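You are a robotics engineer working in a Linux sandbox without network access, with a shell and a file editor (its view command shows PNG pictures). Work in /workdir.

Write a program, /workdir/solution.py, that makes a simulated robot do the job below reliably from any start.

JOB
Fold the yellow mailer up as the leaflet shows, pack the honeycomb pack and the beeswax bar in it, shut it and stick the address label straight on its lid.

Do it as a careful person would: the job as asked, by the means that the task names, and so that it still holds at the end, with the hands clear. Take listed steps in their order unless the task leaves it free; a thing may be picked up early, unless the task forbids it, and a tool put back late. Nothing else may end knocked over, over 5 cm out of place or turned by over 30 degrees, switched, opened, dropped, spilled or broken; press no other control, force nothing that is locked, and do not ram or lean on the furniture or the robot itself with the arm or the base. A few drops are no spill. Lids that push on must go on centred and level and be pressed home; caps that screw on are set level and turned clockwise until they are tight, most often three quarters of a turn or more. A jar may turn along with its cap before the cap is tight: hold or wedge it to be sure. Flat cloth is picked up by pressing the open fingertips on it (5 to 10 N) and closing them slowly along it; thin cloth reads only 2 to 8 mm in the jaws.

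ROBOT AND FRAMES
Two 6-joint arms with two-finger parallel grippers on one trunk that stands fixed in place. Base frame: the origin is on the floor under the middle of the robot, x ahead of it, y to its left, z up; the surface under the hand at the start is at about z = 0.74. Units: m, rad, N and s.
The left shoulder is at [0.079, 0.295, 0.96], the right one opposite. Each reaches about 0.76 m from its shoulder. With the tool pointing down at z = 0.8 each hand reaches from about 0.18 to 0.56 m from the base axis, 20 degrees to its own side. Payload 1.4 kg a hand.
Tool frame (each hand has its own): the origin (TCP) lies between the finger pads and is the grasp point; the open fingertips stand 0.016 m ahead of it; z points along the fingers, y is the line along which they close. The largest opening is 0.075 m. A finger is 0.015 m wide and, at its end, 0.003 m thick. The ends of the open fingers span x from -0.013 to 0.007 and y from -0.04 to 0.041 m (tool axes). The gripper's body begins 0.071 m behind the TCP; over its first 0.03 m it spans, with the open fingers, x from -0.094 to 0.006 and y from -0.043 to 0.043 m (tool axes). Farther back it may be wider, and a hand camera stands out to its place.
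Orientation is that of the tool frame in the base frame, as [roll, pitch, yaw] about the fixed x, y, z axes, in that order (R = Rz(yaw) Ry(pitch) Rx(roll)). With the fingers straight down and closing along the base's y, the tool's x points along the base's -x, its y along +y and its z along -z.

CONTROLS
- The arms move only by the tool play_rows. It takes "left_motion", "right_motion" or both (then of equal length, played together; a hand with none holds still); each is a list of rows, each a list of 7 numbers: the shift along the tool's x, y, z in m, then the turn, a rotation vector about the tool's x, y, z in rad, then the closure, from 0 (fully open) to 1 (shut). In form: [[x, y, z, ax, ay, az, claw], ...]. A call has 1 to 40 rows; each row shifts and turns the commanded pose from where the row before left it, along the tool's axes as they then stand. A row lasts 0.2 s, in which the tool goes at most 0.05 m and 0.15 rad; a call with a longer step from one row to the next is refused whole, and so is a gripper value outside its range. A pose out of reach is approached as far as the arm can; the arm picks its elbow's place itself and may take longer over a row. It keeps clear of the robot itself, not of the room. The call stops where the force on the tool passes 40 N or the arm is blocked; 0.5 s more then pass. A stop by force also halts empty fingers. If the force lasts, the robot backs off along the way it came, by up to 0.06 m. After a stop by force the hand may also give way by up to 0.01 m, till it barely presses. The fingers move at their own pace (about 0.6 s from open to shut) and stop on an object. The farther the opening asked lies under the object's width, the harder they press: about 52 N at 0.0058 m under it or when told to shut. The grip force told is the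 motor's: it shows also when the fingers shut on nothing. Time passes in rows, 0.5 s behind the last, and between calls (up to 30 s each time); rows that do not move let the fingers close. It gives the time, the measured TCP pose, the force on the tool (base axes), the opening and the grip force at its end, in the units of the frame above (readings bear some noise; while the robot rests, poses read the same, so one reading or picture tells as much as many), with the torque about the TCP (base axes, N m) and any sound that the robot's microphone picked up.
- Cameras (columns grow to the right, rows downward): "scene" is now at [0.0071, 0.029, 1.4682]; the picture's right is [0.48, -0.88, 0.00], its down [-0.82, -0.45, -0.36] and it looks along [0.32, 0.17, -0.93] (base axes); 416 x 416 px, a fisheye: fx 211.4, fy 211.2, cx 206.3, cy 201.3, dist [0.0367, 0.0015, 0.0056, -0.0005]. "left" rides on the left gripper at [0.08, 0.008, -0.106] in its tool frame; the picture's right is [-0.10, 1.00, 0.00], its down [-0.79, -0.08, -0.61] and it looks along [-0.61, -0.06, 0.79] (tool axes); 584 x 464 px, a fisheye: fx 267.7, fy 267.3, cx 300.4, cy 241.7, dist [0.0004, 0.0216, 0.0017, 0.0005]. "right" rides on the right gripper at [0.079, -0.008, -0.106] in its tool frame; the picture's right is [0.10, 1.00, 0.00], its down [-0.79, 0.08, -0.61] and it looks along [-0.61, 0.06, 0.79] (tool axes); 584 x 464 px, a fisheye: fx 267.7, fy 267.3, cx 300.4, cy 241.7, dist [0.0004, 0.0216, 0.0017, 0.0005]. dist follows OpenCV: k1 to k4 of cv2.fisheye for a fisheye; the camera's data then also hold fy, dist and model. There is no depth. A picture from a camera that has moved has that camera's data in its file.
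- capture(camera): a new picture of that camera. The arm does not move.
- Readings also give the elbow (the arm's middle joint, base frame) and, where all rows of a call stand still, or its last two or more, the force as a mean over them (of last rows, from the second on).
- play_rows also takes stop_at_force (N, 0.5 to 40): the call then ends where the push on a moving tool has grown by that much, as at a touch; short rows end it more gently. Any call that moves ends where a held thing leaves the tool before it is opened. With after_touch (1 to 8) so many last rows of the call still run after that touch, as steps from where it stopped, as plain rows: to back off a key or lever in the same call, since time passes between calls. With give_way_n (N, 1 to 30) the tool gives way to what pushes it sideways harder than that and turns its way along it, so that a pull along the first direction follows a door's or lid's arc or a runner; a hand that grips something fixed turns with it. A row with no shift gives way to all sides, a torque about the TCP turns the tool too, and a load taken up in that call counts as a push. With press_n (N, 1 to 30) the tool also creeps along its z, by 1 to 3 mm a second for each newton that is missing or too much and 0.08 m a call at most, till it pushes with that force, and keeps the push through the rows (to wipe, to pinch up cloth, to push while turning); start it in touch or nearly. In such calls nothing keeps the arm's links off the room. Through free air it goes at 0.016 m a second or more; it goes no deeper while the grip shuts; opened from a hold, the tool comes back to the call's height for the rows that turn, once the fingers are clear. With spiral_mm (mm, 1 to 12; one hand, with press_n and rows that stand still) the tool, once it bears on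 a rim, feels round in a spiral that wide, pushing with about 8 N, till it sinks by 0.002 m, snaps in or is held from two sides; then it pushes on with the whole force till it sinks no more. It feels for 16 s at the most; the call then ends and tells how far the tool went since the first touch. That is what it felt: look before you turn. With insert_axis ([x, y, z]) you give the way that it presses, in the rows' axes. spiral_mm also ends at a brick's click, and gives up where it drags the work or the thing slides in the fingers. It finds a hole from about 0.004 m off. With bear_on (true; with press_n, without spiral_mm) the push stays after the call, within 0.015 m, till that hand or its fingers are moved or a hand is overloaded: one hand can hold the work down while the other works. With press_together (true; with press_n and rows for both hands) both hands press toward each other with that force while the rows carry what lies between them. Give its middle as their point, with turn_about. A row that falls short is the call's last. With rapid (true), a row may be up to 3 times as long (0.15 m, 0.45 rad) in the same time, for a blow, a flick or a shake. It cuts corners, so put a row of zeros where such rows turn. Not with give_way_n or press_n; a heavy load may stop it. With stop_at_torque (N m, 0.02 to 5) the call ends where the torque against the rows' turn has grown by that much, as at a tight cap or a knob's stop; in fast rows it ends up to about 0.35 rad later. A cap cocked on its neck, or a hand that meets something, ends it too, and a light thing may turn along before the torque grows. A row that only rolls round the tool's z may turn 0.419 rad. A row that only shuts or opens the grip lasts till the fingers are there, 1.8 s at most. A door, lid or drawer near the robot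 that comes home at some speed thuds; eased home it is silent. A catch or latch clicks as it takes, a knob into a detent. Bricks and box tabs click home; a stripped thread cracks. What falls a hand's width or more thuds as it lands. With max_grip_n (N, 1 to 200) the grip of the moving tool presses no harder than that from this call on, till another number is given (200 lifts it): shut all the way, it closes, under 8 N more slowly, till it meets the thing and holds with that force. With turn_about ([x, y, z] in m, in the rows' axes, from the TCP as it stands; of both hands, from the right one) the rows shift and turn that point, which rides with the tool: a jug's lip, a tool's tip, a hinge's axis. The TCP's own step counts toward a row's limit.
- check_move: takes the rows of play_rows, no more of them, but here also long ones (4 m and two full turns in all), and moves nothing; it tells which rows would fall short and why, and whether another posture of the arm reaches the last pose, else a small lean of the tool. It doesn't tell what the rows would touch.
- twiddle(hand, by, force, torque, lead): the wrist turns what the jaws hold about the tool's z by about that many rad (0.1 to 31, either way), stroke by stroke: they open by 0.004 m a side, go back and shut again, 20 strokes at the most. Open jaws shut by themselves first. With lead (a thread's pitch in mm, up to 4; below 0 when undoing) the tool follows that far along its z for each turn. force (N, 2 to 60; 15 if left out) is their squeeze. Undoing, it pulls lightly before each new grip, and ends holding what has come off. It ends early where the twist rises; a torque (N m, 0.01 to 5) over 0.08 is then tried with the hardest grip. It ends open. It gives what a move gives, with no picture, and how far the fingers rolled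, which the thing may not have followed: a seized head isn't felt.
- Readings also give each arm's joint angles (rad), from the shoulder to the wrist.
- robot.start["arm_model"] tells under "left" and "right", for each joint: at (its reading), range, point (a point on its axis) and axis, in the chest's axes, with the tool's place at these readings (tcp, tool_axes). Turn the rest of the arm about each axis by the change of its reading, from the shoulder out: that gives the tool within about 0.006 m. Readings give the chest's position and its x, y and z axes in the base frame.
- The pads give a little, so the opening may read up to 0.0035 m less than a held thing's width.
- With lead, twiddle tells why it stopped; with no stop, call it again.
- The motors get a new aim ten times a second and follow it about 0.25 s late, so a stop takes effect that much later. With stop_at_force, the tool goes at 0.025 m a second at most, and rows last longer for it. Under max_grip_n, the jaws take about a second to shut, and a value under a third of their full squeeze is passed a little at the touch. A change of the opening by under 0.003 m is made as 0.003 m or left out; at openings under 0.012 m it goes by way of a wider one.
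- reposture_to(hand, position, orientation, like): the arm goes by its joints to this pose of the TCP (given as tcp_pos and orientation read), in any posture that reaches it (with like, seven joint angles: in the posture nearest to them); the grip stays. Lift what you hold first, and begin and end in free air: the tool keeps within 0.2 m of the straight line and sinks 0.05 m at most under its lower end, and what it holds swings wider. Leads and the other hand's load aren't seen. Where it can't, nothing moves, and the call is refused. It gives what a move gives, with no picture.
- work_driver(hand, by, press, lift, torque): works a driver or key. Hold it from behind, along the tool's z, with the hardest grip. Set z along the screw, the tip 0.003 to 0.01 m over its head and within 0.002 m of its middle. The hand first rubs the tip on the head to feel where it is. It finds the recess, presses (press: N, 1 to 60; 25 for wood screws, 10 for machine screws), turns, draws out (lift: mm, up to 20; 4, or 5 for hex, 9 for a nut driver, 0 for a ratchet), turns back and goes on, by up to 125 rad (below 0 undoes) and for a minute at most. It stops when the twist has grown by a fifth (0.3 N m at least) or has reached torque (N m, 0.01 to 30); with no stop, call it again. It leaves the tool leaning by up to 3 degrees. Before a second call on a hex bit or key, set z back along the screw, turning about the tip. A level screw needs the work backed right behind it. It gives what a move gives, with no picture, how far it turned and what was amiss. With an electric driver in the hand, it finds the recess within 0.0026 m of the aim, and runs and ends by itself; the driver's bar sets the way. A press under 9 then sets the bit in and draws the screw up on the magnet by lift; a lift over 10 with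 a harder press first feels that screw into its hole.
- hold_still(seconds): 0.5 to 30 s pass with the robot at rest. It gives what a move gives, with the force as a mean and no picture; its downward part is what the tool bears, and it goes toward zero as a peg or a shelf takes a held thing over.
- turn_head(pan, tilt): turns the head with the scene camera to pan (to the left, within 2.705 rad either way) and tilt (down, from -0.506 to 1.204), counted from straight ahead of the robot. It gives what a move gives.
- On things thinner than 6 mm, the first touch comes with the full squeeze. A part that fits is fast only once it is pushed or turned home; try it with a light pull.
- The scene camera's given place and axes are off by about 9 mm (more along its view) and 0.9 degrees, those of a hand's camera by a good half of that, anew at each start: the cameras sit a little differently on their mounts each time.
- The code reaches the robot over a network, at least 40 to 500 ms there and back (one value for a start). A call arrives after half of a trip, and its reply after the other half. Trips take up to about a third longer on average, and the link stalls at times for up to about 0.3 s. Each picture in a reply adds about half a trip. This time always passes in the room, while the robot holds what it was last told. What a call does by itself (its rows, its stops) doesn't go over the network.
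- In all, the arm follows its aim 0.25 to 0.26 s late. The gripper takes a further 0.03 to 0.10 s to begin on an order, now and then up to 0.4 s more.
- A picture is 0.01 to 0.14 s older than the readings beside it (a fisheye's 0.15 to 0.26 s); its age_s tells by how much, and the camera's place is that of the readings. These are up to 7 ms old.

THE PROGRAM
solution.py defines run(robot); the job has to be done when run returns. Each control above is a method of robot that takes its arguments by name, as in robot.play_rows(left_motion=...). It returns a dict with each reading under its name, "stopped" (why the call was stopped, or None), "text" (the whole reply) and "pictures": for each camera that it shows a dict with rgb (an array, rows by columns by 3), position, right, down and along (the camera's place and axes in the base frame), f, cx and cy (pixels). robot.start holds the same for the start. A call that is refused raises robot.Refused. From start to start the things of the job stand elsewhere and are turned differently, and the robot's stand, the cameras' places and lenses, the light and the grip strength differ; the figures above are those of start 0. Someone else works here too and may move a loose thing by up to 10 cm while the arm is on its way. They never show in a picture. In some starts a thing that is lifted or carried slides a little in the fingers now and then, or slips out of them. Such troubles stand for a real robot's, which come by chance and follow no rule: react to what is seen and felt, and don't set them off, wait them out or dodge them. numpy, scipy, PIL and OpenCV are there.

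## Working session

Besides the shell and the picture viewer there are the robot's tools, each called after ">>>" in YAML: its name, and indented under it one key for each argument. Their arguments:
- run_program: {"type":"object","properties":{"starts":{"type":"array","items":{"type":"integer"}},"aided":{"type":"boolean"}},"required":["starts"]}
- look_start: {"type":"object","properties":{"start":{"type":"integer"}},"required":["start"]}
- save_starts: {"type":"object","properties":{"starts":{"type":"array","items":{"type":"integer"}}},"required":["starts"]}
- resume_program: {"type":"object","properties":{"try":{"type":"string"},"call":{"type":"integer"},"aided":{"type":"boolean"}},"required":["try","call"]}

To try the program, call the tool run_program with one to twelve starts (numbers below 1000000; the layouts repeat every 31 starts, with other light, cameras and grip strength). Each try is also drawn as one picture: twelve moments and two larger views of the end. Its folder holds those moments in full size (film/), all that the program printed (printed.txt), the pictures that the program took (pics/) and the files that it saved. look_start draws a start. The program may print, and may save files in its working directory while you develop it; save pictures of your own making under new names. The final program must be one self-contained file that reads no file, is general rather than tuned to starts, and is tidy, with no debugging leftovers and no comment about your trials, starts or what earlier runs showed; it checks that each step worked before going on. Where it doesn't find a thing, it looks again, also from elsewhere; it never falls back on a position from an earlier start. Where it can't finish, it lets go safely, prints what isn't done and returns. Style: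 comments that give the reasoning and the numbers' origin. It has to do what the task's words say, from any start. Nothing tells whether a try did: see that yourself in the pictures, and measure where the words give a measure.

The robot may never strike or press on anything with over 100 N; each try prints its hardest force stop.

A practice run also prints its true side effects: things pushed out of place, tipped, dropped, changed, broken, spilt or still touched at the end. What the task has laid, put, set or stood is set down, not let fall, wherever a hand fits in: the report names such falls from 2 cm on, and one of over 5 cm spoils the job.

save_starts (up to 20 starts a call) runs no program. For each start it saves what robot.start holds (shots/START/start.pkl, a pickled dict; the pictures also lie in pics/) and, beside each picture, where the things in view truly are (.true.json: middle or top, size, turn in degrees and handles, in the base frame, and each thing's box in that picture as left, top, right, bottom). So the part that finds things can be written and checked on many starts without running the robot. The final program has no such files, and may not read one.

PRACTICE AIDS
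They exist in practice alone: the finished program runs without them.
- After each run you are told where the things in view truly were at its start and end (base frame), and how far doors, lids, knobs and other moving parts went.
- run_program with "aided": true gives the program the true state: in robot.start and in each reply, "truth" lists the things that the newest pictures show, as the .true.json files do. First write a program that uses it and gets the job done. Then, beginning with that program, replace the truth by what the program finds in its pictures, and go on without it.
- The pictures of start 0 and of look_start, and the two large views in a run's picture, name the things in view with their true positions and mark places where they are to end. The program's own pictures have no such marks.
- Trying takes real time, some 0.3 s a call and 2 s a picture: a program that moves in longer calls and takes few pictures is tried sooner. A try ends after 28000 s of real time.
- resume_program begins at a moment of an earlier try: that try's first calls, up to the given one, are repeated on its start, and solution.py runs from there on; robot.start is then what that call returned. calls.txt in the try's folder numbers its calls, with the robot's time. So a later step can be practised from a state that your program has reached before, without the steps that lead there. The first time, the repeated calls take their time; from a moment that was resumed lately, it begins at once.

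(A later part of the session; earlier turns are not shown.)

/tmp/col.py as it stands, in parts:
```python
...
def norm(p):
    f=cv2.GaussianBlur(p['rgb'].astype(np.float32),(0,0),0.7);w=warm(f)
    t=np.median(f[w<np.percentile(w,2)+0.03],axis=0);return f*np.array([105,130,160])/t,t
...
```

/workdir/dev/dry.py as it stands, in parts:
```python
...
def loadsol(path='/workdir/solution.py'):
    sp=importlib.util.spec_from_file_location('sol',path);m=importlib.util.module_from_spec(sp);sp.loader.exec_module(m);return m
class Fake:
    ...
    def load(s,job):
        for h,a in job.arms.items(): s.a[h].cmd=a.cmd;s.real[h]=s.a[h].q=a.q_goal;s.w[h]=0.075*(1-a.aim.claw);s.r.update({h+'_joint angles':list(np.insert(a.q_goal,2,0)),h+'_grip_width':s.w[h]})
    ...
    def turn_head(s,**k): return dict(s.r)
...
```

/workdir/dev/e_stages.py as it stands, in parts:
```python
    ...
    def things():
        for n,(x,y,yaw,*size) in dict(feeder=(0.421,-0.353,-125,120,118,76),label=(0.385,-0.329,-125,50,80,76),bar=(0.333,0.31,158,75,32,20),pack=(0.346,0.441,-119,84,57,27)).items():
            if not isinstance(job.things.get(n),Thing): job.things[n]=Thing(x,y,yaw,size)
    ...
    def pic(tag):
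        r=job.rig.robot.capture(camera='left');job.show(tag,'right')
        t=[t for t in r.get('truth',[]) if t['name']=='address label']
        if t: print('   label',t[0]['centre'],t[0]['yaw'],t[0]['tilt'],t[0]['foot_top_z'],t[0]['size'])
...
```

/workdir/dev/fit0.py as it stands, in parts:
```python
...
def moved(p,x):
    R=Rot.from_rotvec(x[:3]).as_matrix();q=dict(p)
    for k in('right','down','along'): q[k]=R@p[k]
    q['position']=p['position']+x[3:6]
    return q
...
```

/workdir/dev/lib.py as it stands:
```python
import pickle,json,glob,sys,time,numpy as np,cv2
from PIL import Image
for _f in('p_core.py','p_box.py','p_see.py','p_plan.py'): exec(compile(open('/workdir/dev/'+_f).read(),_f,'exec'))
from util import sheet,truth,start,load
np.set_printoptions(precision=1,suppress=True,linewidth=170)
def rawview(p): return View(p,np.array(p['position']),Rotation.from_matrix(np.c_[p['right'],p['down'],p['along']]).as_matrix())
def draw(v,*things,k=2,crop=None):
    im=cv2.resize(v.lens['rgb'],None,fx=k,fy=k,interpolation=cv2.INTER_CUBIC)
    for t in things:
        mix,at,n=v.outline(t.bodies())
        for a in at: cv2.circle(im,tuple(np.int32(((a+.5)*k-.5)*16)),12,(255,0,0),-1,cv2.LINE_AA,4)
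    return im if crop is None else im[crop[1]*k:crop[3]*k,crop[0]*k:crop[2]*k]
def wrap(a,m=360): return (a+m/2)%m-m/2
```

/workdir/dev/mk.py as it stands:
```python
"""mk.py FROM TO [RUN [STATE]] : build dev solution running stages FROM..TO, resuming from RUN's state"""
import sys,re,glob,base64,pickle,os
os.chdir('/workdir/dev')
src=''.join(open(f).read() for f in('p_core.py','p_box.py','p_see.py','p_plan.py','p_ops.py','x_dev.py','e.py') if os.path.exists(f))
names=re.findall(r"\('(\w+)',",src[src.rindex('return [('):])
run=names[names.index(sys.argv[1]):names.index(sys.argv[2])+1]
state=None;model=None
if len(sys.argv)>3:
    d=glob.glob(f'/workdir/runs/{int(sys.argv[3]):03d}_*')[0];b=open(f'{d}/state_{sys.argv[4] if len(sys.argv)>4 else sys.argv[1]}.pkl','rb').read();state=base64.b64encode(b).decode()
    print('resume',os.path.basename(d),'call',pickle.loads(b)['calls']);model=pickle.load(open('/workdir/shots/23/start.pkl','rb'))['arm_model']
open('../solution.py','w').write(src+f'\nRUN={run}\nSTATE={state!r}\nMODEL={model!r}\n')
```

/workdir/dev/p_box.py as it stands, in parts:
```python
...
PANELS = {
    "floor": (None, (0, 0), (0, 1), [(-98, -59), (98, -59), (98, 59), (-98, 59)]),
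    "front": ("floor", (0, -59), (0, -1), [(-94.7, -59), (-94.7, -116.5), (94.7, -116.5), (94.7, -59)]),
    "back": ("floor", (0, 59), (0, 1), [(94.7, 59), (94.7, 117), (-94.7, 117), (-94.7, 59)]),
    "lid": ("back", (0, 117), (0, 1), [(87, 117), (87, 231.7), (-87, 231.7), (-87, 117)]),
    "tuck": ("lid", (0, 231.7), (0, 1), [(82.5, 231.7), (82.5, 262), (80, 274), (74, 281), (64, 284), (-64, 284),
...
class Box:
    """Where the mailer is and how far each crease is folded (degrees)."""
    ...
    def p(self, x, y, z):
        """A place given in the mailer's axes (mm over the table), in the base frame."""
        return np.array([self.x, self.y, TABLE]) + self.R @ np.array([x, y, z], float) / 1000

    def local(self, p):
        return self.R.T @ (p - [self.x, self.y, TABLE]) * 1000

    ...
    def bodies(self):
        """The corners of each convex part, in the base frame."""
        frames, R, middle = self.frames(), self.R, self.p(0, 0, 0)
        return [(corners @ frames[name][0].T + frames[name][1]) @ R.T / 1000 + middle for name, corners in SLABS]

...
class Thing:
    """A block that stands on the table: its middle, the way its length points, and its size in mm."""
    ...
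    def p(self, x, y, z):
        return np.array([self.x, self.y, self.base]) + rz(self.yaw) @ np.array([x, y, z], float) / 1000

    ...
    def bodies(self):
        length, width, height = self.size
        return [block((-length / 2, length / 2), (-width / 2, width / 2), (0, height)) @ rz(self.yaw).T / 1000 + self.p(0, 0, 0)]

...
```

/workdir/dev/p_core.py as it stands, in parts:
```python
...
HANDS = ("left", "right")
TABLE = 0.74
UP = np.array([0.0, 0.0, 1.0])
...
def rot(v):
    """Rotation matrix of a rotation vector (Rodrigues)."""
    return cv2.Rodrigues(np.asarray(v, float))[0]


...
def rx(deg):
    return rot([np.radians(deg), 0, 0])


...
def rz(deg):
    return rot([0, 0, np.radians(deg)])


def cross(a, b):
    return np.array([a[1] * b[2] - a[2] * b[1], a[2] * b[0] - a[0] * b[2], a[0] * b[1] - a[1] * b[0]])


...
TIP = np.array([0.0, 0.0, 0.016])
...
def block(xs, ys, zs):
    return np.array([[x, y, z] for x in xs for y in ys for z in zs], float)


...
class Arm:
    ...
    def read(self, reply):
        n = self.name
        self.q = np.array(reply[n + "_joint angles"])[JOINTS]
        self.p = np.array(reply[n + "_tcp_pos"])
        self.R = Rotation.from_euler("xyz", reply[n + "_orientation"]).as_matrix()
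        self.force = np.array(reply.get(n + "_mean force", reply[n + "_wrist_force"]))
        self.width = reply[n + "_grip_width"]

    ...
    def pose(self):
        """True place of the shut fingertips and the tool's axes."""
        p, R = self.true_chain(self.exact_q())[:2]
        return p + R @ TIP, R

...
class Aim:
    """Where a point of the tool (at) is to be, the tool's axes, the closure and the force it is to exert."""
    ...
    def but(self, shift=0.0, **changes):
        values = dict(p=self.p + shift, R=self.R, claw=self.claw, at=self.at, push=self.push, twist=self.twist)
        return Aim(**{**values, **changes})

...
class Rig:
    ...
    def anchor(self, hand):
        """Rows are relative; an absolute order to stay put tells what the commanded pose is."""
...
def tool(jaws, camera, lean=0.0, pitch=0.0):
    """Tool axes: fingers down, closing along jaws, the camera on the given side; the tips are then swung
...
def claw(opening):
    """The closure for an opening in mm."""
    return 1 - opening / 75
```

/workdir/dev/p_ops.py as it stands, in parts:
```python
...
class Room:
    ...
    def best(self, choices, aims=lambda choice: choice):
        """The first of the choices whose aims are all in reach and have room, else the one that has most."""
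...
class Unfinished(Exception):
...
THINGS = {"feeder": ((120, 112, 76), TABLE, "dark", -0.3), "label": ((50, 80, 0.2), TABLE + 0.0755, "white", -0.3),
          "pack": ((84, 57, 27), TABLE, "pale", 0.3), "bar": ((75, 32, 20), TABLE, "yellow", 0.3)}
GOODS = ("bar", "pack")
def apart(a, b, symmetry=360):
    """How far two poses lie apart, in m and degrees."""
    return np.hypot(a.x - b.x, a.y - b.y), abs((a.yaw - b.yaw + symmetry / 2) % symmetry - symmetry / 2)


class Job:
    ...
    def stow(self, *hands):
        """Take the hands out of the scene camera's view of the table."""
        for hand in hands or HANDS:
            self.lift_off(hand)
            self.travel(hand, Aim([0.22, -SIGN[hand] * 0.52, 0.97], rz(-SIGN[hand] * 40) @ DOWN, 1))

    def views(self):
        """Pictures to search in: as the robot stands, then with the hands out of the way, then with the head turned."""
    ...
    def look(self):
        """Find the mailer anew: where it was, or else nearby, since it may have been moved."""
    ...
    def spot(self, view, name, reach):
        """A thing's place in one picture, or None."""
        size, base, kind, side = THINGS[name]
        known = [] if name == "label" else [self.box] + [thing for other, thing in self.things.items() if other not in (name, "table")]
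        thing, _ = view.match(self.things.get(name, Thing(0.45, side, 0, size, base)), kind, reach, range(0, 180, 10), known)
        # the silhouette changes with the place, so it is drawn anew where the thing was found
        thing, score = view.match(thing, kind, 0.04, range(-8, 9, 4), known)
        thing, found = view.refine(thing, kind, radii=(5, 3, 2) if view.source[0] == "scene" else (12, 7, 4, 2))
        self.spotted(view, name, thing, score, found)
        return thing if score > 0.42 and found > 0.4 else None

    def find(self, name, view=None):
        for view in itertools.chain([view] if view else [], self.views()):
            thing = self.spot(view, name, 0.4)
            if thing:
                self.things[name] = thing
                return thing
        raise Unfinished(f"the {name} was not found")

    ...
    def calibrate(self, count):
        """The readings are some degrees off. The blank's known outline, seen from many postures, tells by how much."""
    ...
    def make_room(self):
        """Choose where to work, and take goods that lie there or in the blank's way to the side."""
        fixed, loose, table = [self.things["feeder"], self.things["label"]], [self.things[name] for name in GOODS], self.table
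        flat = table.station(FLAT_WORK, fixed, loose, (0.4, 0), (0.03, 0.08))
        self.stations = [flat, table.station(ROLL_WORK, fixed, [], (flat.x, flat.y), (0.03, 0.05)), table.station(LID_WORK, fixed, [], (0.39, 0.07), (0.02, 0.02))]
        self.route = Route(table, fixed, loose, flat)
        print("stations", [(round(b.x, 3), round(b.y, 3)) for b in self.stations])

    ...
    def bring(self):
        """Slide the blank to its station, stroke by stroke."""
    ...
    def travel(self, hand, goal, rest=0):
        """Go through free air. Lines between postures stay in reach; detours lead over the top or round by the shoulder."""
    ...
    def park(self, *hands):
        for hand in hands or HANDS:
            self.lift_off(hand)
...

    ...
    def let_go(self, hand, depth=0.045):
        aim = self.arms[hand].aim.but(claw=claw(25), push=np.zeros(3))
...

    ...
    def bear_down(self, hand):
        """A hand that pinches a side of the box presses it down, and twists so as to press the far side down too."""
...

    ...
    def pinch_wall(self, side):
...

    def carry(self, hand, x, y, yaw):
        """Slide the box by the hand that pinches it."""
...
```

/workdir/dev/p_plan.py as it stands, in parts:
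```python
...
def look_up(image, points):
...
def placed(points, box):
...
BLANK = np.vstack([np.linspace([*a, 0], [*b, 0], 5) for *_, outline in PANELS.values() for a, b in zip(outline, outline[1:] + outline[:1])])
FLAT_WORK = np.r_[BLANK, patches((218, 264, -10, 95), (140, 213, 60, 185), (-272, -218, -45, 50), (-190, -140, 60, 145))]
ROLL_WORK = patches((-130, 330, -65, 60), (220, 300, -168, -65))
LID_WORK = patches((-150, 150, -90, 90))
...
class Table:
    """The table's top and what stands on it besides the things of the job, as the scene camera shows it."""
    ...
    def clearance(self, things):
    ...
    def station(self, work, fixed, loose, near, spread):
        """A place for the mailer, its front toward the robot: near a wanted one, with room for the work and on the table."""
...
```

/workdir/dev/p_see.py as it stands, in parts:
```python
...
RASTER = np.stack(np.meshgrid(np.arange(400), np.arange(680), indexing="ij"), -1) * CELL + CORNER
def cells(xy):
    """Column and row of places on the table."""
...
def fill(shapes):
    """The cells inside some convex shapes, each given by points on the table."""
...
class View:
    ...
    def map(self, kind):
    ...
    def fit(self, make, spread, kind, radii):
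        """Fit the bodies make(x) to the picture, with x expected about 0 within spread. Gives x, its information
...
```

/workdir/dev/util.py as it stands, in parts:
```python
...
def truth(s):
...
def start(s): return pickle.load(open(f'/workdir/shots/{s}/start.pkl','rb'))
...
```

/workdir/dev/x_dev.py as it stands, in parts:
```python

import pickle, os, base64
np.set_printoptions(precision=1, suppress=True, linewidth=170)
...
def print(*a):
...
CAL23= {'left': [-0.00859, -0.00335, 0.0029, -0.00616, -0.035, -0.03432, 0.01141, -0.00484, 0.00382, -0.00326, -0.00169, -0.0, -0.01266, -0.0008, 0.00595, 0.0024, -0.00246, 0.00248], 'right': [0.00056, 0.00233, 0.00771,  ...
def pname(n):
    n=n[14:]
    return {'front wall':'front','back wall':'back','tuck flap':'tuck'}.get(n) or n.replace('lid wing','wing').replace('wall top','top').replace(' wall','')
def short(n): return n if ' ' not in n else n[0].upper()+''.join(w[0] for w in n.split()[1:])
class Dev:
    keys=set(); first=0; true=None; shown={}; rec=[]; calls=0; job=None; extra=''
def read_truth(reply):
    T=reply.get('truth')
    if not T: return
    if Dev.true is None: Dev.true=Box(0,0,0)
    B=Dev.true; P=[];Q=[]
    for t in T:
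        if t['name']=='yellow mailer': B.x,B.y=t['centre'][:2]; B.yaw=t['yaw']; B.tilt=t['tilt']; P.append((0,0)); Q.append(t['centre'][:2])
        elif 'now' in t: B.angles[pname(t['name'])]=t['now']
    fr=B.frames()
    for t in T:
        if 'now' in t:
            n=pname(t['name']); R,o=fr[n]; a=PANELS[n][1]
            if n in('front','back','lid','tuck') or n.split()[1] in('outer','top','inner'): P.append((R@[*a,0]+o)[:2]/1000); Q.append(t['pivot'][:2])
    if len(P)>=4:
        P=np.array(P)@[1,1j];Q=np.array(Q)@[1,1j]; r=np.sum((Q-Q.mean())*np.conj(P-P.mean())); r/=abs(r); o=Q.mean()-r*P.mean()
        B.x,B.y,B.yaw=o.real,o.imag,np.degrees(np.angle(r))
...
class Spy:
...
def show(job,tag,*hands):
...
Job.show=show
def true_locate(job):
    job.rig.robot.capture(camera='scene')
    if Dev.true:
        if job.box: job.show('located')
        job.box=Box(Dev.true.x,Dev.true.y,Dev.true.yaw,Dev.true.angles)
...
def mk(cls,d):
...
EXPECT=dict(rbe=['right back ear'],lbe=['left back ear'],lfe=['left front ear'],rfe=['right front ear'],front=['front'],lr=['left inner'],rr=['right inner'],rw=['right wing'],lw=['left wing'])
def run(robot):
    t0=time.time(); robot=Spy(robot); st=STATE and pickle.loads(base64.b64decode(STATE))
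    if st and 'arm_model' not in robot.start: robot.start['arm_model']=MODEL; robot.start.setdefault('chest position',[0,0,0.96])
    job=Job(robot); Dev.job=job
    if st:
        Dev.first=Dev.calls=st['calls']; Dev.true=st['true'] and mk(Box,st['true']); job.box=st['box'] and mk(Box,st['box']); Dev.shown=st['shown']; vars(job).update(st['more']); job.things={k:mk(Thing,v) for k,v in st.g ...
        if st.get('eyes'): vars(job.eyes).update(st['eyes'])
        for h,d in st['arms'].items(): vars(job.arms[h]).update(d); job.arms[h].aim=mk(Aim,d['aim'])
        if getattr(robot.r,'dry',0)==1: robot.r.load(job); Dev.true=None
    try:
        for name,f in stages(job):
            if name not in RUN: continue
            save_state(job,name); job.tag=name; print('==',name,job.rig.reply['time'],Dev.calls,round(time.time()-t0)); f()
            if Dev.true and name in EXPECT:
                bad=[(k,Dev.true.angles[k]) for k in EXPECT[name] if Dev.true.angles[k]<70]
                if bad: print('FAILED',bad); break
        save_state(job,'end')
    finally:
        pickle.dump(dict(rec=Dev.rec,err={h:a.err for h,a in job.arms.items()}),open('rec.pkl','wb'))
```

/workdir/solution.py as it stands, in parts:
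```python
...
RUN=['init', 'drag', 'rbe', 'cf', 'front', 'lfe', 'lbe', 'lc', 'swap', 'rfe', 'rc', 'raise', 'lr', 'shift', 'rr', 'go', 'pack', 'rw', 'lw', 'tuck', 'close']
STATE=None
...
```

```bash
cd /workdir/dev; cat >> p_ops.py <<'E'

    def on_label(self, label, way, y, z, tilt, opening=0):
        """The hand at a label's free end, pointing along it and down by tilt, one finger over the other."""
        return Aim(label.p(0, y, z), rz(label.yaw) @ tool(Y, way * X, 90 - tilt), claw(opening))

    def address(self):
        """The label's place on the shut lid."""
        x, y, top = self.box.p(21, 0, 61.5)
        return Thing(x, y, self.box.yaw, THINGS["label"][0], top)

    def peel(self):
        """The label's end stands out over the feeder's bar: the lower finger goes under it, and the hand draws it off upward."""
        arm = self.arms["right"]

        def path(label, way, tilt):
            # the open lower finger is to pass 9 mm clear of the label's end; shut, it stays 5 mm over the bar
            low = (16 * np.cos(np.radians(tilt)) - 7) / np.sin(np.radians(tilt))
            aims = [self.on_label(label, way, y, z, tilt, opening) for y, z, opening in
                    ((-24, low, 44), (-24, 5, 20), (-24, 7, 0), (-25, 10, 0), (-30, 25, 0), (-35, 50, 0), (-35, 90, 0))]
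            return [aims[0].but(-aims[0].R[:, 2] * 0.04)] + aims

        for _ in range(4):
            self.find("feeder")
            label, feeder = self.find("label"), self.things["feeder"]
            label.yaw += 180 * (rz(label.yaw)[:2, 1] @ [feeder.x - label.x, feeder.y - label.y] < 0)
            choice = self.room("right", but=["label", "feeder"]).best(
                ((way, tilt) for tilt in (45, 50, 40, 55, 35, 60, 65) for way in (1, -1)),
                lambda c: path(label, *c)[::2] + path(label, *c)[-1:] + [self.on_label(self.address(), c[0], -25, 10, 40)])
            print("peel", choice)
            if choice is None:
                raise Unfinished("the label lies out of reach")
            self.travel("right", path(label, *choice)[0], rest=2)
            seen = self.spot(self.eyes.view("right"), "label", 0.04)
            if seen and np.all(np.less(apart(seen, label, 180), (0.015, 10))):
                seen.yaw = label.yaw + (seen.yaw - label.yaw + 90) % 180 - 90
                aims = path(seen, *choice)
                self.rig.go("right", *aims[:2], step=0.012, rest=1)
                self.show("at", "right")
                for aim in aims[2:4]:
                    self.rig.go("right", aim, rest=1)
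                    self.show("shut", "right")
                self.rig.go("right", *aims[4:], step=0.006, rest=1)
                self.show("peeled", "right")
                del self.things["label"]
                return choice[0]
            self.stow("right")
        raise Unfinished("the label could not be peeled off")

    def lay(self, way):
        """The far end goes down first and sticks; the hand then lowers the rest, and the other hand pins it while the fingers leave."""
        arm, place, tilt = self.arms["right"], self.address(), 40
        # the label in the hand: its shift across, how far it stands out of the fingers, its turn and its droop
        held = np.array([0, 66, 0, 4.0])

        def grip(z, hover=0.0):
            y = 40 - np.sqrt(held[1] ** 2 - 1.15 * z * z)
            aim = self.on_label(place, way, y, z + hover, tilt)
            normal = aim.R[:, 1] * np.sign(aim.R[2, 1])
            return aim.but(place.p(-held[0], 0, 0) - place.p(0, 0, 0), R=rot(normal * -np.radians(held[2])) @ aim.R)

        def sheet(x):
            tip, R = arm.pose()
            axes = np.c_[cross(R[:, 2], R[:, 1] * np.sign(R[2, 1])), R[:, 2], R[:, 1] * np.sign(R[2, 1])]
            return [tip + (block((-25, 25), (x[1] - 80, x[1]), (0, 0.2)) @ (rz(x[2]) @ rx(-x[3])).T + [x[0], 0, 0]) @ axes.T / 1000]

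        steep = lambda: held[1] * np.sin(np.radians(tilt + held[3])) * 0.97
        room = self.room("left", beside=[grip(8).but(claw=claw(14))], but=PANELS)
        dab = room.best((Aim(place.p(0, 24, 0), self.box.R @ tool(rz(yaw) @ Y, rz(yaw) @ -X, 0, pitch), 1, TIP + [0.006, 0, 0])
                         for pitch in (30, 40, 50) for yaw in (0, -15, -30)), lambda aim: [aim, aim.but(-aim.R[:, 2] * 0.05)])
        self.travel("left", dab.but(-dab.R[:, 2] * 0.11 + self.box.R @ Y * 0.02, claw=0))
        self.travel("right", grip(steep(), 15), rest=2)
        view = self.eyes.view("left")
        change, _, found = view.fit(lambda x: sheet(held + x), [4, 5, 8, 8], "white", (25, 15, 8, 4, 2))
        held += change
        self.measured(view, sheet(held), held, found)
        self.rig.go("right", grip(steep(), 15), grip(steep()), grip(25), grip(10), step=0.004, rest=1)
        self.show("laid", "right")
        self.rig.go("left", dab.but(-dab.R[:, 2] * 0.02), rest=1)
        self.rig.go("left", dab, dab.but(push=-UP * 12), step=0.005, rest=2)
        self.show("dab", "left")
        free = arm.aim.but(arm.aim.R[:, 1] * np.sign(arm.aim.R[2, 1]) * 0.006, claw=claw(12))
        self.rig.go("right", free, rest=2)
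        self.rig.go("right", free.but(self.box.R @ -Y * 0.04), step=0.004)
        self.show("back", "right")
        self.park("right")
        self.rig.go("left", dab, dab.but(UP * 0.015))
        for y in (10, -3, -15, -26, -35, 35):
            spot = dab.but(p=place.p(0, y, 0))
            self.rig.go("left", spot.but(UP * 0.012), spot, spot.but(push=-UP * 10), step=0.008, rest=2)
            self.show("dab", "left")
            self.rig.go("left", spot, spot.but(UP * 0.012))
        self.stow()
E
python3 - <<'E'
s=open('/workdir/dev/x_dev.py').read()
a=s.index('CAL23=');b=s.index('def pname')
s=s[:a]+s[b:]
s=s.replace("import pickle, os, base64","import pickle, os, base64, io, zlib, traceback")
s=s.replace("keys=set(); first=0;","things={}; first=0;")
s=s.replace("""        elif 'now' in t: B.angles[pname(t['name'])]=t['now']
""","""        elif 'now' in t: B.angles[pname(t['name'])]=t['now']
        else:
            for n in THINGS:
                if t['name'].endswith(n) and 'centre' in t:
                    o=Dev.things.get(n); Dev.things[n]=t
                    if o and n!='label' and Dev.job and n in Dev.job.things and np.linalg.norm(np.subtract(o['centre'],t['centre']))>0.004: print('  MOVED',n,o['centre'],o['yaw'],'->',t['centre'],t['yaw'],t['tilt'])
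""")
a=s.index('def true_locate');b=s.index("EXPECT=")
s=s[:a]+'''wrap=lambda a,m=360:(a+m/2)%m-m/2
def seen(job,view,box,found):
    B=Dev.true
    if B is None: print('  look',round(box.x*1000),round(box.y*1000),round(box.yaw,1),f'found{found:.2f}'); return
    e=B.local(box.p(0,0,0)); m=job.box.local(B.p(0,0,0))
    print(f'  look ({B.x*1000:.0f},{B.y*1000:.0f},{B.yaw:.0f}) err({e[0]:.1f},{e[1]:.1f},{wrap(box.yaw-B.yaw):.1f}) found{found:.2f} moved({m[0]:.0f},{m[1]:.0f},{wrap(B.yaw-job.box.yaw):.0f})',
          *[f'{short(n)}{box.angles[n]:.0f}/{B.angles[n]:.0f}' for n in PANELS if abs(box.angles[n]-B.angles[n])>8])
    Dev.views.append(dict(tag=job.tag,lens={k:v for k,v in view.lens.items()},p=view.p,R=view.R,true=(B.x,B.y,B.yaw,dict(B.angles)),belief=(job.box.x,job.box.y,job.box.yaw,dict(job.box.angles)),q={h:(a.q,a.width) for h,a in job.arms.items()}))
def spotted(job,view,name,thing,score,found):
    t=Dev.things.get(name)
    print(f'  spot {view.source[0]} {name} ({thing.x*1000:.0f},{thing.y*1000:.0f},{thing.yaw:.0f}) score{score:.2f} found{found:.2f}',
          f"err({(thing.x-t['centre'][0])*1000:.1f},{(thing.y-t['centre'][1])*1000:.1f},{wrap(thing.yaw-t['yaw'],180):.1f})" if t else '')
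def measured(job,view,bodies,held,found):
    t=Dev.things.get('label')
    print('  held',held,f'found{found:.2f}',bodies[0].mean(0)*1000,t and (t['centre'],t['yaw'],t['tilt']))
Job.seen=seen;Job.spotted=spotted;Job.measured=measured;Dev.views=[]
class Saver(pickle.Pickler):
    def persistent_id(s,o):
        if isinstance(o,Spy): return 'robot'
        if isinstance(o,type) and globals().get(o.__name__) is o and o.__module__==Job.__module__: return o.__name__
        if isinstance(o,np.ndarray) and o.ndim==3 and o.dtype==np.uint8: return 'None'
        if isinstance(o,View): return 'None'
class Loader(pickle.Unpickler):
    def persistent_load(s,n): return s.robot if n=='robot' else globals().get(n)
def save_state(job,name):
    f=io.BytesIO(); Saver(f).dump(dict(true=Dev.true,things=Dev.things,shown=Dev.shown,job=job))
    pickle.dump(dict(calls=Dev.calls,data=zlib.compress(f.getvalue())),open(f'state_{name}.pkl','wb'))
'''+s[b:]
a=s.index('def run(robot)')
s=s[:a]+'''def run(robot):
    t0=time.time(); robot=Spy(robot)
    if STATE:
        st=pickle.loads(base64.b64decode(STATE)); L=Loader(io.BytesIO(zlib.decompress(st['data']))); L.robot=robot; d=L.load()
        Dev.first=Dev.calls=st['calls']; Dev.true,Dev.things,Dev.shown,job=d['true'],d['things'],d['shown'],d['job']
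    else: job=Job(robot)
    Dev.job=job
    try:
        for name,f in stages(job):
            if name not in RUN: continue
            save_state(job,name); job.tag=name; print('==',name,job.rig.reply['time'],Dev.calls,round(time.time()-t0)); f()
            if Dev.true and name in EXPECT:
                bad=[(k,Dev.true.angles[k]) for k in EXPECT[name] if Dev.true.angles[k]<70]
                if bad: print('FAILED',bad); break
        else: print('== DONE',job.rig.reply['time'],Dev.calls,round(time.time()-t0))
        save_state(job,'end')
    except Exception as e:
        print('FAILED',repr(e)); print(traceback.format_exc()[-900:] if not isinstance(e,Unfinished) else '')
    finally:
        pickle.dump(dict(rec=Dev.rec,err={h:a.err for h,a in job.arms.items()}),open('rec.pkl','wb')); pickle.dump(Dev.views,open('views.pkl','wb'))
'''
open('/workdir/dev/x_dev.py','w').write(s)
s=open('/workdir/dev/mk.py').read()
s=s.replace(";model=pickle.load(open('/workdir/shots/23/start.pkl','rb'))['arm_model']","").replace("\\nMODEL={model!r}","").replace(";model=None","")
s=s.replace("""d=glob.glob(f'/workdir/runs/{int(sys.argv[3]):03d}_*')[0]""","""r=sys.argv[3].split(':');d=glob.glob(f'/workdir/runs/{int(r[0]):03d}_start{r[1] if r[1:] else "*"}')[0]""")
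open('/workdir/dev/mk.py','w').write(s)
E
cat > e.py <<'E'
def stages(job):
    def init():
        for h in HANDS: job.rig.anchor(h)
        job.rig.robot.turn_head(pan=0,tilt=1.2)
    def L(f,*a): return lambda:(job.look(),f(*a))
    def survey(): job.survey(); job.make_room()
    def shift():
        b=job.stations[1];job.pinch_wall('left'); job.let_go('right'); job.park('right'); job.carry('left',b.x,b.y,b.yaw); job.bear_down('left')
    def go():
        b=job.stations[2];job.carry('left',b.x,b.y,b.yaw);job.let_go('left');job.park()
    def peel(): job.way=job.peel()
    return [('init',init),('cal',lambda:job.calibrate(8)),('survey',survey),('bring',job.bring),('cal2',lambda:job.calibrate(6)),
      ('rbe',L(job.back_ear,'right')),('cf',L(job.crack_front)),('front',L(job.front)),('lfe',L(job.front_ear,'left')),('lbe',L(job.back_ear,'left')),
      ('lc',L(job.crack_side,'left')),('swap',L(job.park,'right')),('rfe',L(job.front_ear,'right')),('rc',L(job.crack_side,'right')),
      ('raise',L(job.raise_back)),('lr',L(job.roll,'left')),('shift',L(shift)),('rr',L(job.roll,'right')),('go',L(go)),('pack',L(job.pack)),
      ('rw',L(job.wing,'right')),('lw',L(job.wing,'left')),('tuck',L(job.tuck)),('close',L(job.close)),('label',L(peel)),('lay',lambda:job.lay(job.way)),('look',job.look)]
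E
grep -n "centre\|name" /workdir/shots/8/pics/000_scene.true.json | grep name | head -40
```

```text
1:{"time_s": 0.0, "things": [{"name": "yellow mailer", "centre": [0.393, 0.112, 0.741], "size": [0.196, 0.118, 0.003], "yaw": 117.0, "tilt": 0, "foot_top_z": [0.74, 0.743], "box": [225, 196, 275, 228]}, {"name": "honeycomb pack", "centre": [0.553, 0.401, 0.753], "size": [0.084, 0.057, 0.027], "yaw": 6.0, "tilt": 0, "foot_top_z": [0.74, 0.767], "box": [201, 143, 221, 162]}, {"name": "yellow mailer inside", "top": [0.39, 0.111, 0.743], "size": [0.152, 0.091], "yaw": 117.0}, {"name": "beeswax bar", "centre": [0.4, 0.381, 0.75], "size": [0.075, 0.032, 0.02], "yaw": -61.0, "tilt": 0, "foot_top_z": [0.74, 0.76], "box": [186, 174, 205, 183]}, {"name": "address label", "centre": [0.326, -0.194, 0.815], "size": [0.05, 0.08, 0.0], "yaw": -73.0, "tilt": 0, "foot_top_z": [0.815, 0.816], "box": [312, 249, 328, 275]}, {"name": "yellow mailer left lid wing", "centre": [0.285, -0.063, 0.741], "handles": [[0.283, -0.087, 0.741]], "moves": "turns", "axis": [-0.89, -0.45, 0.0], "pivot": [0.278, -0.043, 0.741], "now": 0.0, "shut_open": [90.0, 0.0], "box": [271, 242, 286, 271]}, {"name": "yellow mailer lid", "centre": [0.238, 0.034, 0.741], "moves": "turns", "axis": [-0.45, 0.89, 0.0], "pivot": [0.289, 0.06, 0.741], "now": -0.0, "shut_open": [90.0, 0.0], "box": [224, 237, 273, 275]}, {"name": "yellow mailer left back ear", "centre": [0.37, -0.035, 0.741], "handles": [[0.383, -0.052, 0.741]], "moves": "turns", "axis": [-0.89, -0.45, 0.0], "pivot": [0.357, -0.012, 0.741], "now": 0.0, "shut_open": [90.0, 0.0], "box": [274, 230, 288, 243]}, {"name": "yellow mailer tuck flap", "centre": [0.164, -0.003, 0.741], "handles": [[0.148, -0.011, 0.741]], "moves": "turns", "axis": [-0.45, 0.89, 0.0], "pivot":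 [0.187, 0.008, 0.741], "now": -0.0, "shut_open": [90.0, 0.0], "box": [251, 270, 271, 283]}, {"name": "yellow mailer back wall", "centre": [0.315, 0.073, 0.741], "moves": "turns", "axis": [-0.45, 0.89, 0.0], "pivot": [0.341, 0.086, 0.741], "now": -0.0, "shut_open": [90.0, 0.0], "box": [223, 223, 275, 244]}, {"name": "label feeder", "centre": [0.367, -0.182, 0.777], "size": [0.12, 0.118, 0.075], "yaw": -73.0, "tilt": 0, "foot_top_z": [0.74, 0.815], "box": [296, 234, 337, 274]}, {"name": "yellow mailer right inner wall", "centre": [0.307, 0.284, 0.741], "handles": [[0.298, 0.302, 0.741]], "moves": "turns", "axis": [0.89, 0.45, 0.0], "pivot": [0.32, 0.258, 0.741], "now": 0.0, "shut_open": [90.0, 0.0], "box": [193, 194, 211, 221]}, {"name": "yellow mailer right lid wing", "centre": [0.188, 0.13, 0.741], "handles": [[0.168, 0.142, 0.741]], "moves": "turns", "axis": [0.89, 0.45, 0.0], "pivot": [0.2, 0.112, 0.741], "now": 0.0, "shut_open": [90.0, 0.0], "box": [212, 238, 226, 255]}, {"name": "yellow mailer left outer wall", "centre": [0.451, -0.002, 0.741], "moves": "turns", "axis": [-0.89, -0.45, 0.0], "pivot": [0.438, 0.025, 0.741], "now": -0.0, "shut_open": [90.0, 0.0], "box": [275, 201, 289, 230]}, {"name": "yellow mailer right wall top", "centre": [0.322, 0.255, 0.741], "moves": "turns", "axis": [0.89, 0.45, 0.0], "pivot": [0.323, 0.252, 0.741], "now": 0.0, "shut_open": [90.0, 0.0], "box": [208, 195, 213, 221]}, {"name": "yellow mailer left wall top", "centre": [0.465, -0.03, 0.741], "moves": "turns", "axis": [-0.89, -0.45, 0.0], "pivot": [0.464, -0.027, 0.741], "now": 0.0, "shut_open": [90.0, 0.0]}]}
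```

```bash
cd /workdir/dev; python3 mk.py init bring; cat > t_plan.py <<'E'
import sys,pickle,time,numpy as np,cv2
sys.path.insert(0,'/workdir/dev')
from dry import *
from util import sheet
S=loadsol();ims=[]
for n in sys.argv[1:]:
    D=pickle.load(open(f'/workdir/runs/049_start{n}/survey.pkl','rb'));pic=D['data'][0]['pic']
    f=Fake(S,pickle.load(open(f'/workdir/shots/{n}/start.pkl','rb')))
    f.capture=lambda camera:dict(f.r,pictures={camera:pic})
    job=S.Job(f);S.Dev.job=job
    t=time.time();job.stow();job.survey();print('survey',time.time()-t);t=time.time();job.make_room();print('room',time.time()-t);t=time.time()
    poses=job.route.poses(job.box);print([(round(b.x*1000),round(b.y*1000),round(b.yaw)) for b in poses])
    im=np.zeros((400,680,3),np.uint8);im[job.table.inside>0]=(60,60,120);im[job.table.other]=(200,0,0)
    for b in poses: cv2.polylines(im,[np.int32(S.cells(body[::2,:2])) for body in b.bodies()],True,(120,120,0))
    for b,c in((poses[0],(0,255,0)),(poses[-1],(255,255,0))): cv2.polylines(im,[np.int32(S.cells(body[::2,:2])) for body in b.bodies()],True,c)
    for k,th in job.things.items():
        if k!='table': im[S.fill(th.bodies())]=(200,200,200)
    ims.append(im[::-1,::-1].copy())
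    job.shift=lambda name,goal,over:(print('shift',name,goal.x,goal.y),job.things.update({name:goal}))
    job.look=lambda:None
    job.bring();print('bring',time.time()-t)
sheet(ims,2,'/workdir/v.png')
print(open('/tmp/dry/log.txt').read())
E
python3 t_plan.py 3 8 14
```

```text
Traceback (most recent call last):
  File "/workdir/dev/t_plan.py", line 11, in <module>
    t=time.time();job.stow();job.survey();print('survey',time.time()-t);t=time.time();job.make_room();print('room',time.time()-t);t=time.time()
                             ~~~~~~~~~~^^
  File "/workdir/solution.py", line 877, in survey
    self.find(name, view)
    ~~~~~~~~~^^^^^^^^^^^^
  File "/workdir/solution.py", line 871, in find
    raise Unfinished(f"the {name} was not found")
sol.Unfinished: the pack was not found
```

```bash
cat /tmp/dry/log.txt
```

```text
  spot scene feeder (506,-248,8) score0.72 found0.87 
  spot scene label (458,-256,99) score0.82 found1.00 
  spot scene pack (508,309,59) score0.68 found0.40 
  spot scene pack (508,309,59) score0.68 found0.40 
  spot scene pack (508,309,59) score0.68 found0.40 
  spot scene pack (508,309,59) score0.68 found0.40 
  spot scene pack (508,309,59) score0.68 found0.40 
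  spot scene pack (508,309,59) score0.68 found0.40 
```

```bash
cd /workdir/dev; sed -i 's/score > 0.42 and found > 0.4 else/score > 0.42 and found > 0.25 else/' p_ops.py; python3 mk.py init bring; python3 t_plan.py 3 8 14
```

```text
Traceback (most recent call last):
  File "/workdir/dev/t_plan.py", line 11, in <module>
    t=time.time();job.stow();job.survey();print('survey',time.time()-t);t=time.time();job.make_room();print('room',time.time()-t);t=time.time()
                             ~~~~~~~~~~^^
  File "/workdir/solution.py", line 877, in survey
    self.find(name, view)
    ~~~~~~~~~^^^^^^^^^^^^
  File "/workdir/solution.py", line 871, in find
    raise Unfinished(f"the {name} was not found")
sol.Unfinished: the bar was not found
```

```bash
cat /tmp/dry/log.txt; cd /workdir/dev; python3 - <<'E'
from lib import *
ims=[]
for n in (3,8,14):
    D=pickle.load(open(f'/workdir/runs/049_start{n}/survey.pkl','rb'));pic=D['data'][0]['pic']
    print([(t['name'],t['centre'],t['yaw']) for t in D['data'][0]['truth'] if t['name'] in('beeswax bar','honeycomb pack')])
    ims.append(cv2.resize(pic['rgb'][60:330,40:380],None,fx=1.6,fy=1.6))
sheet(ims,3,'/workdir/v.png')
E
```

```text
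  spot scene feeder (506,-248,8) score0.72 found0.87 
  spot scene label (458,-256,99) score0.82 found1.00 
  spot scene pack (508,309,59) score0.68 found0.40 
  spot scene bar (448,467,104) score0.34 found0.00 
  spot scene bar (448,467,104) score0.34 found0.00 
  spot scene bar (448,467,104) score0.34 found0.00 
  spot scene bar (448,467,104) score0.34 found0.00 
  spot scene bar (448,467,104) score0.34 found0.00 
  spot scene bar (448,467,104) score0.34 found0.00 
[('honeycomb pack', [0.453, 0.489, 0.753], 28.0), ('beeswax bar', [0.498, 0.331, 0.75], -99.0)]
[('honeycomb pack', [0.553, 0.401, 0.753], 6.0), ('beeswax bar', [0.4, 0.381, 0.75], -61.0)]
[('honeycomb pack', [0.408, 0.365, 0.753], -75.0), ('beeswax bar', [0.517, 0.377, 0.75], 18.0)]
```

View /workdir/v.png

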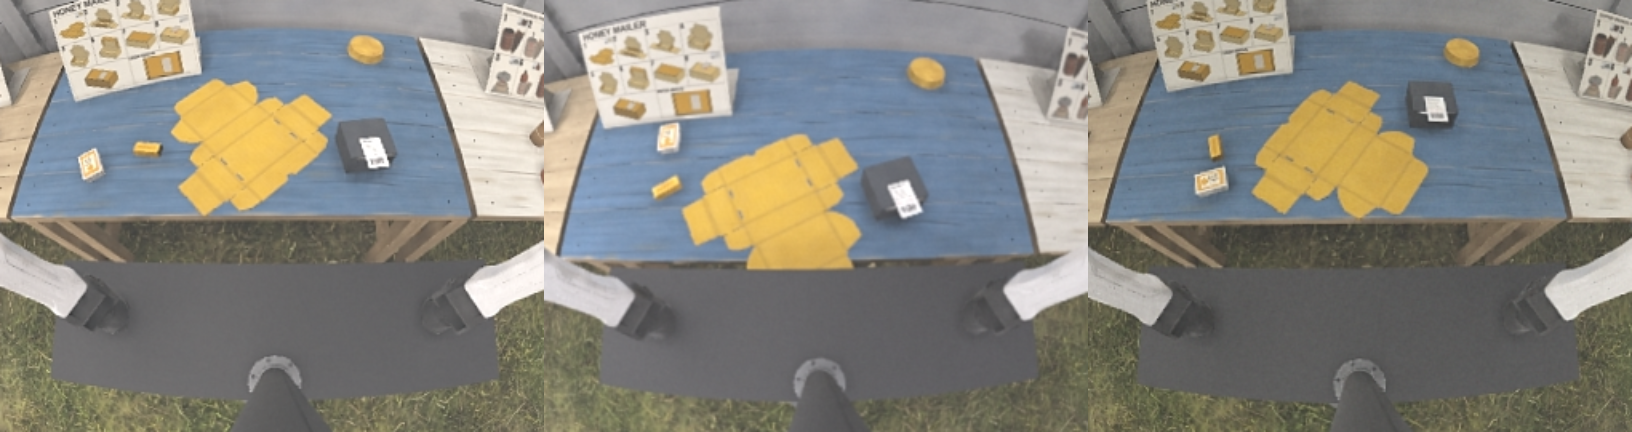

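```bash
cd /workdir/dev; python3 - <<'E'
s=open('p_ops.py').read()
s=s.replace('''"pack": ((84, 57, 27), TABLE, "pale", 0.3), "bar": ((75, 32, 20), TABLE, "yellow", 0.3)}''','''"bar": ((75, 32, 20), TABLE, "yellow", 0.3), "pack": ((84, 57, 27), TABLE, "pale", 0.3)}''')
open('p_ops.py','w').write(s)
E
python3 mk.py init bring; python3 t_plan.py 3 8 14
```

```text
survey 1.7761690616607666
room 2.422980785369873
[(514, 19, 313), (501, 44, 308), (482, 63, 300), (458, 71, 290), (442, 80, 280), (435, 95, 270)]
shift bar 0.3875 0.5500000000000002
bring 0.89801025390625
survey 1.964266300201416
room 3.629377603530884
[(397, 100, 118), (416, 126, 123), (427, 152, 130), (427, 172, 140), (413, 190, 150), (392, 200, 160), (377, 209, 170), (368, 210, 180), (366, 209, 190), (365, 207, 200), (363, 203, 210), (370, 192, 220), (377, 172, 230), (392, 145, 240), (408, 124, 250), (426, 102, 260), (445, 80, 270)]
shift pack 0.4275 0.4800000000000001
shift bar 0.305 0.45750000000000013
bring 3.0932886600494385
survey 1.8911917209625244
room 3.5899817943573
[(546, 92, 147), (535, 99, 149), (524, 111, 153), (512, 127, 160), (504, 149, 170), (495, 163, 180), (486, 169, 190), (485, 167, 200), (483, 163, 210), (483, 152, 220), (470, 132, 230), (465, 112, 240), (455, 90, 250), (446, 82, 260), (425, 80, 270)]
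shift pack 0.4125 0.4225
bring 2.7535500526428223
  spot scene feeder (506,-248,8) score0.72 found0.87 
  spot scene label (458,-256,99) score0.82 found1.00 
  spot scene bar (514,317,83) score0.63 found1.00 
  spot scene pack (471,476,29) score0.82 found1.00 
stations [(np.float64(0.435), np.float64(0.095)), (np.float64(0.435), np.float64(0.155)), (np.float64(0.43), np.float64(0.07))]
  spot scene feeder (369,-194,16) score0.72 found0.79 
  spot scene label (333,-207,108) score0.85 found1.00 
  spot scene bar (397,365,120) score0.61 found1.00 
  spot scene pack (555,390,9) score0.64 found0.79 
stations [(np.float64(0.445), np.float64(0.08)), (np.float64(0.445), np.float64(0.225)), (np.float64(0.39), np.float64(0.07))]
  spot scene feeder (645,-206,4) score0.70 found0.97 
  spot scene label (592,-208,92) score0.80 found1.00 
  spot scene bar (525,377,16) score0.60 found1.00 
  spot scene pack (417,366,104) score0.81 found1.00 
stations [(np.float64(0.425), np.float64(0.08)), (np.float64(0.425), np.float64(0.08)), (np.float64(0.42), np.float64(0.07))]
```

View /workdir/v.png

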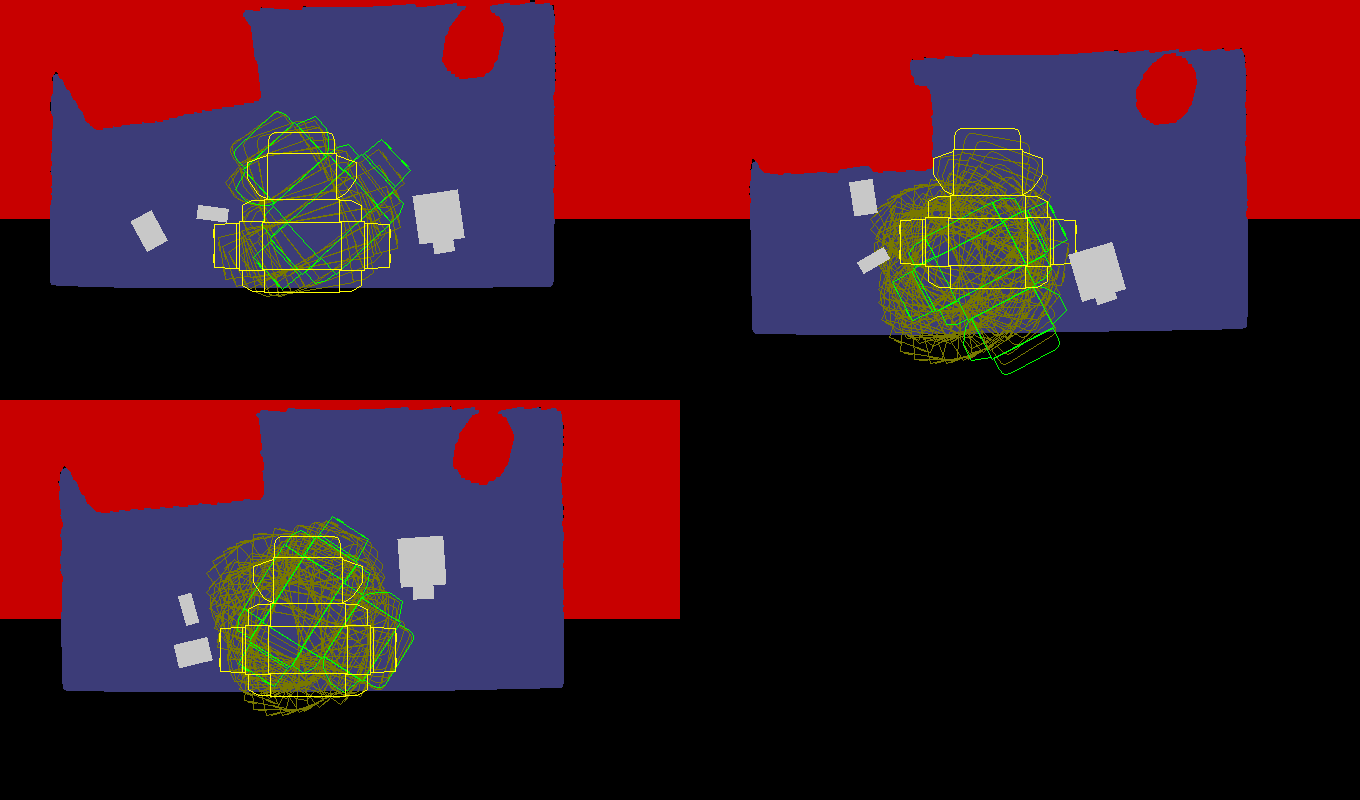

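```bash
cd /workdir/dev; cat > t_station.py <<'E'
from lib import *
ims=[]
for n in map(int,sys.argv[1:]) if sys.argv[1:] else range(31):
    T=truth(n);v=rawview(start(n)['pictures']['scene'])
    th={k:Thing(*T[m]['centre'][:2],T[m]['yaw'],s,b) for k,m,s,b in(('feeder','label feeder',(120,112,76),TABLE),('label','address label',(50,80,.2),.815),('bar','beeswax bar',(75,32,20),TABLE),('pack','honeycomb pack',(84,57,27),TABLE)) if m in T}
    m=T['yellow mailer'];box=Box(*m['centre'][:2],m['yaw'])
    tb=Table(v,[box,*th.values()]);tb.other&=(RASTER[...,0]>0.57)&(RASTER[...,1]>0.0)
    fixed=[th[k] for k in('feeder','label') if k in th];loose=[th[k] for k in('bar','pack') if k in th]
    flat=tb.station(FLAT_WORK,fixed,loose,(0.4,0),(0.03,0.08));roll=tb.station(ROLL_WORK,fixed,[],(flat.x,flat.y),(0.03,0.05));lid=tb.station(LID_WORK,fixed,[],(0.39,0.07),(0.02,0.02))
    free=tb.clearance(fixed)
    print(n,[(round(b.x*1000),round(b.y*1000),round(look_up(free,placed(w,b)).min()*1000)) for b,w in((flat,FLAT_WORK),(roll,ROLL_WORK),(lid,LID_WORK))],round(look_up(free,placed(BLANK,flat)).min()*1000),end=' |\n'[:2] if n%2==0 else '\n')
    im=np.zeros((400,680,3),np.uint8);im[tb.inside>0]=(60,60,120);im[tb.other]=(200,0,0)
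    for t in th.values(): im[fill(t.bodies())]=(200,200,200)
    for b,c in((box,(0,255,0)),(flat,(255,255,0))): cv2.polylines(im,[np.int32(cells(body[::2,:2])) for body in b.bodies()],True,c)
    for c in cells(placed(FLAT_WORK[len(BLANK):],flat)[:,:2]): cv2.circle(im,tuple(np.int32(c)),1,(0,255,255))
    im=im[20:320,110:580][::-1,::-1].copy();cv2.putText(im,str(n),(5,290),0,1,(255,255,255),2);ims.append(im)
sheet(ims,6 if len(ims)>9 else 3,'/workdir/v.png',0.62 if len(ims)>9 else 1)
E
python3 t_station.py
```

```text
0 [(395, 20, 0), (395, 55, 18), (390, 70, 90)] 0 |1 [(400, 65, 18), (400, 100, 18), (390, 70, 92)] 18
2 [(415, -5, 0), (430, -5, 85), (430, 70, 50)] 0 |3 [(420, 120, 2), (440, 185, 16), (435, 70, 78)] 2
4 [(385, -45, 20), (380, -30, 18), (390, 70, 90)] 20 |5 [(400, -65, 33), (400, -15, 18), (390, 70, 197)] 80
6 [(400, -30, 44), (400, 10, 20), (390, 70, 90)] 44 |7 [(385, 95, 8), (385, 170, 18), (390, 70, 98)] 8
8 [(420, 120, 0), (420, 240, 18), (390, 70, 28)] 2 |9 [(405, -50, 5), (400, -45, 18), (390, 70, 90)] 5
10 [(380, 235, 5), (380, 235, 69), (390, 70, 80)] 5 |11 [(425, -90, 20), (425, -55, 16), (425, 70, 128)] 20
12 [(385, 65, 0), (385, 135, 20), (390, 70, 90)] 0 |13 [(380, 0, 2), (380, 80, 18), (390, 70, 90)] 5
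14 [(420, 50, 15), (425, 50, 55), (420, 70, 106)] 16 |15 [(385, -100, 19), (385, -35, 18), (390, 70, 90)] 19
16 [(400, 105, 18), (400, 105, 37), (390, 70, 111)] 18 |17 [(400, -5, 22), (390, 25, 18), (390, 70, 90)] 22
18 [(380, 225, 0), (380, 225, 121), (390, 70, 90)] 0 |19 [(395, -20, 33), (395, 30, 20), (390, 70, 90)] 33
20 [(385, 90, 18), (385, 155, 18), (390, 70, 98)] 35 |21 [(380, -45, 0), (380, -45, 37), (390, 70, 90)] 0
22 [(385, 65, 0), (410, 150, 18), (390, 70, 103)] 0 |23 [(410, -20, 19), (410, 65, 20), (390, 70, 116)] 49
24 [(415, 10, 19), (390, 10, 20), (390, 70, 106)] 50 |25 [(380, 240, 0), (380, 240, 120), (390, 70, 103)] 0
26 [(400, 50, 20), (400, 125, 18), (390, 70, 90)] 20 |27 [(390, 30, 0), (435, -45, 15), (390, 70, 90)] 0
28 [(390, 15, 0), (385, 15, 20), (390, 70, 138)] 0 |29 [(400, -20, 21), (400, -20, 28), (390, 70, 94)] 21
30 [(390, -75, 18), (390, -15, 20), (390, 70, 90)] 18 |
```

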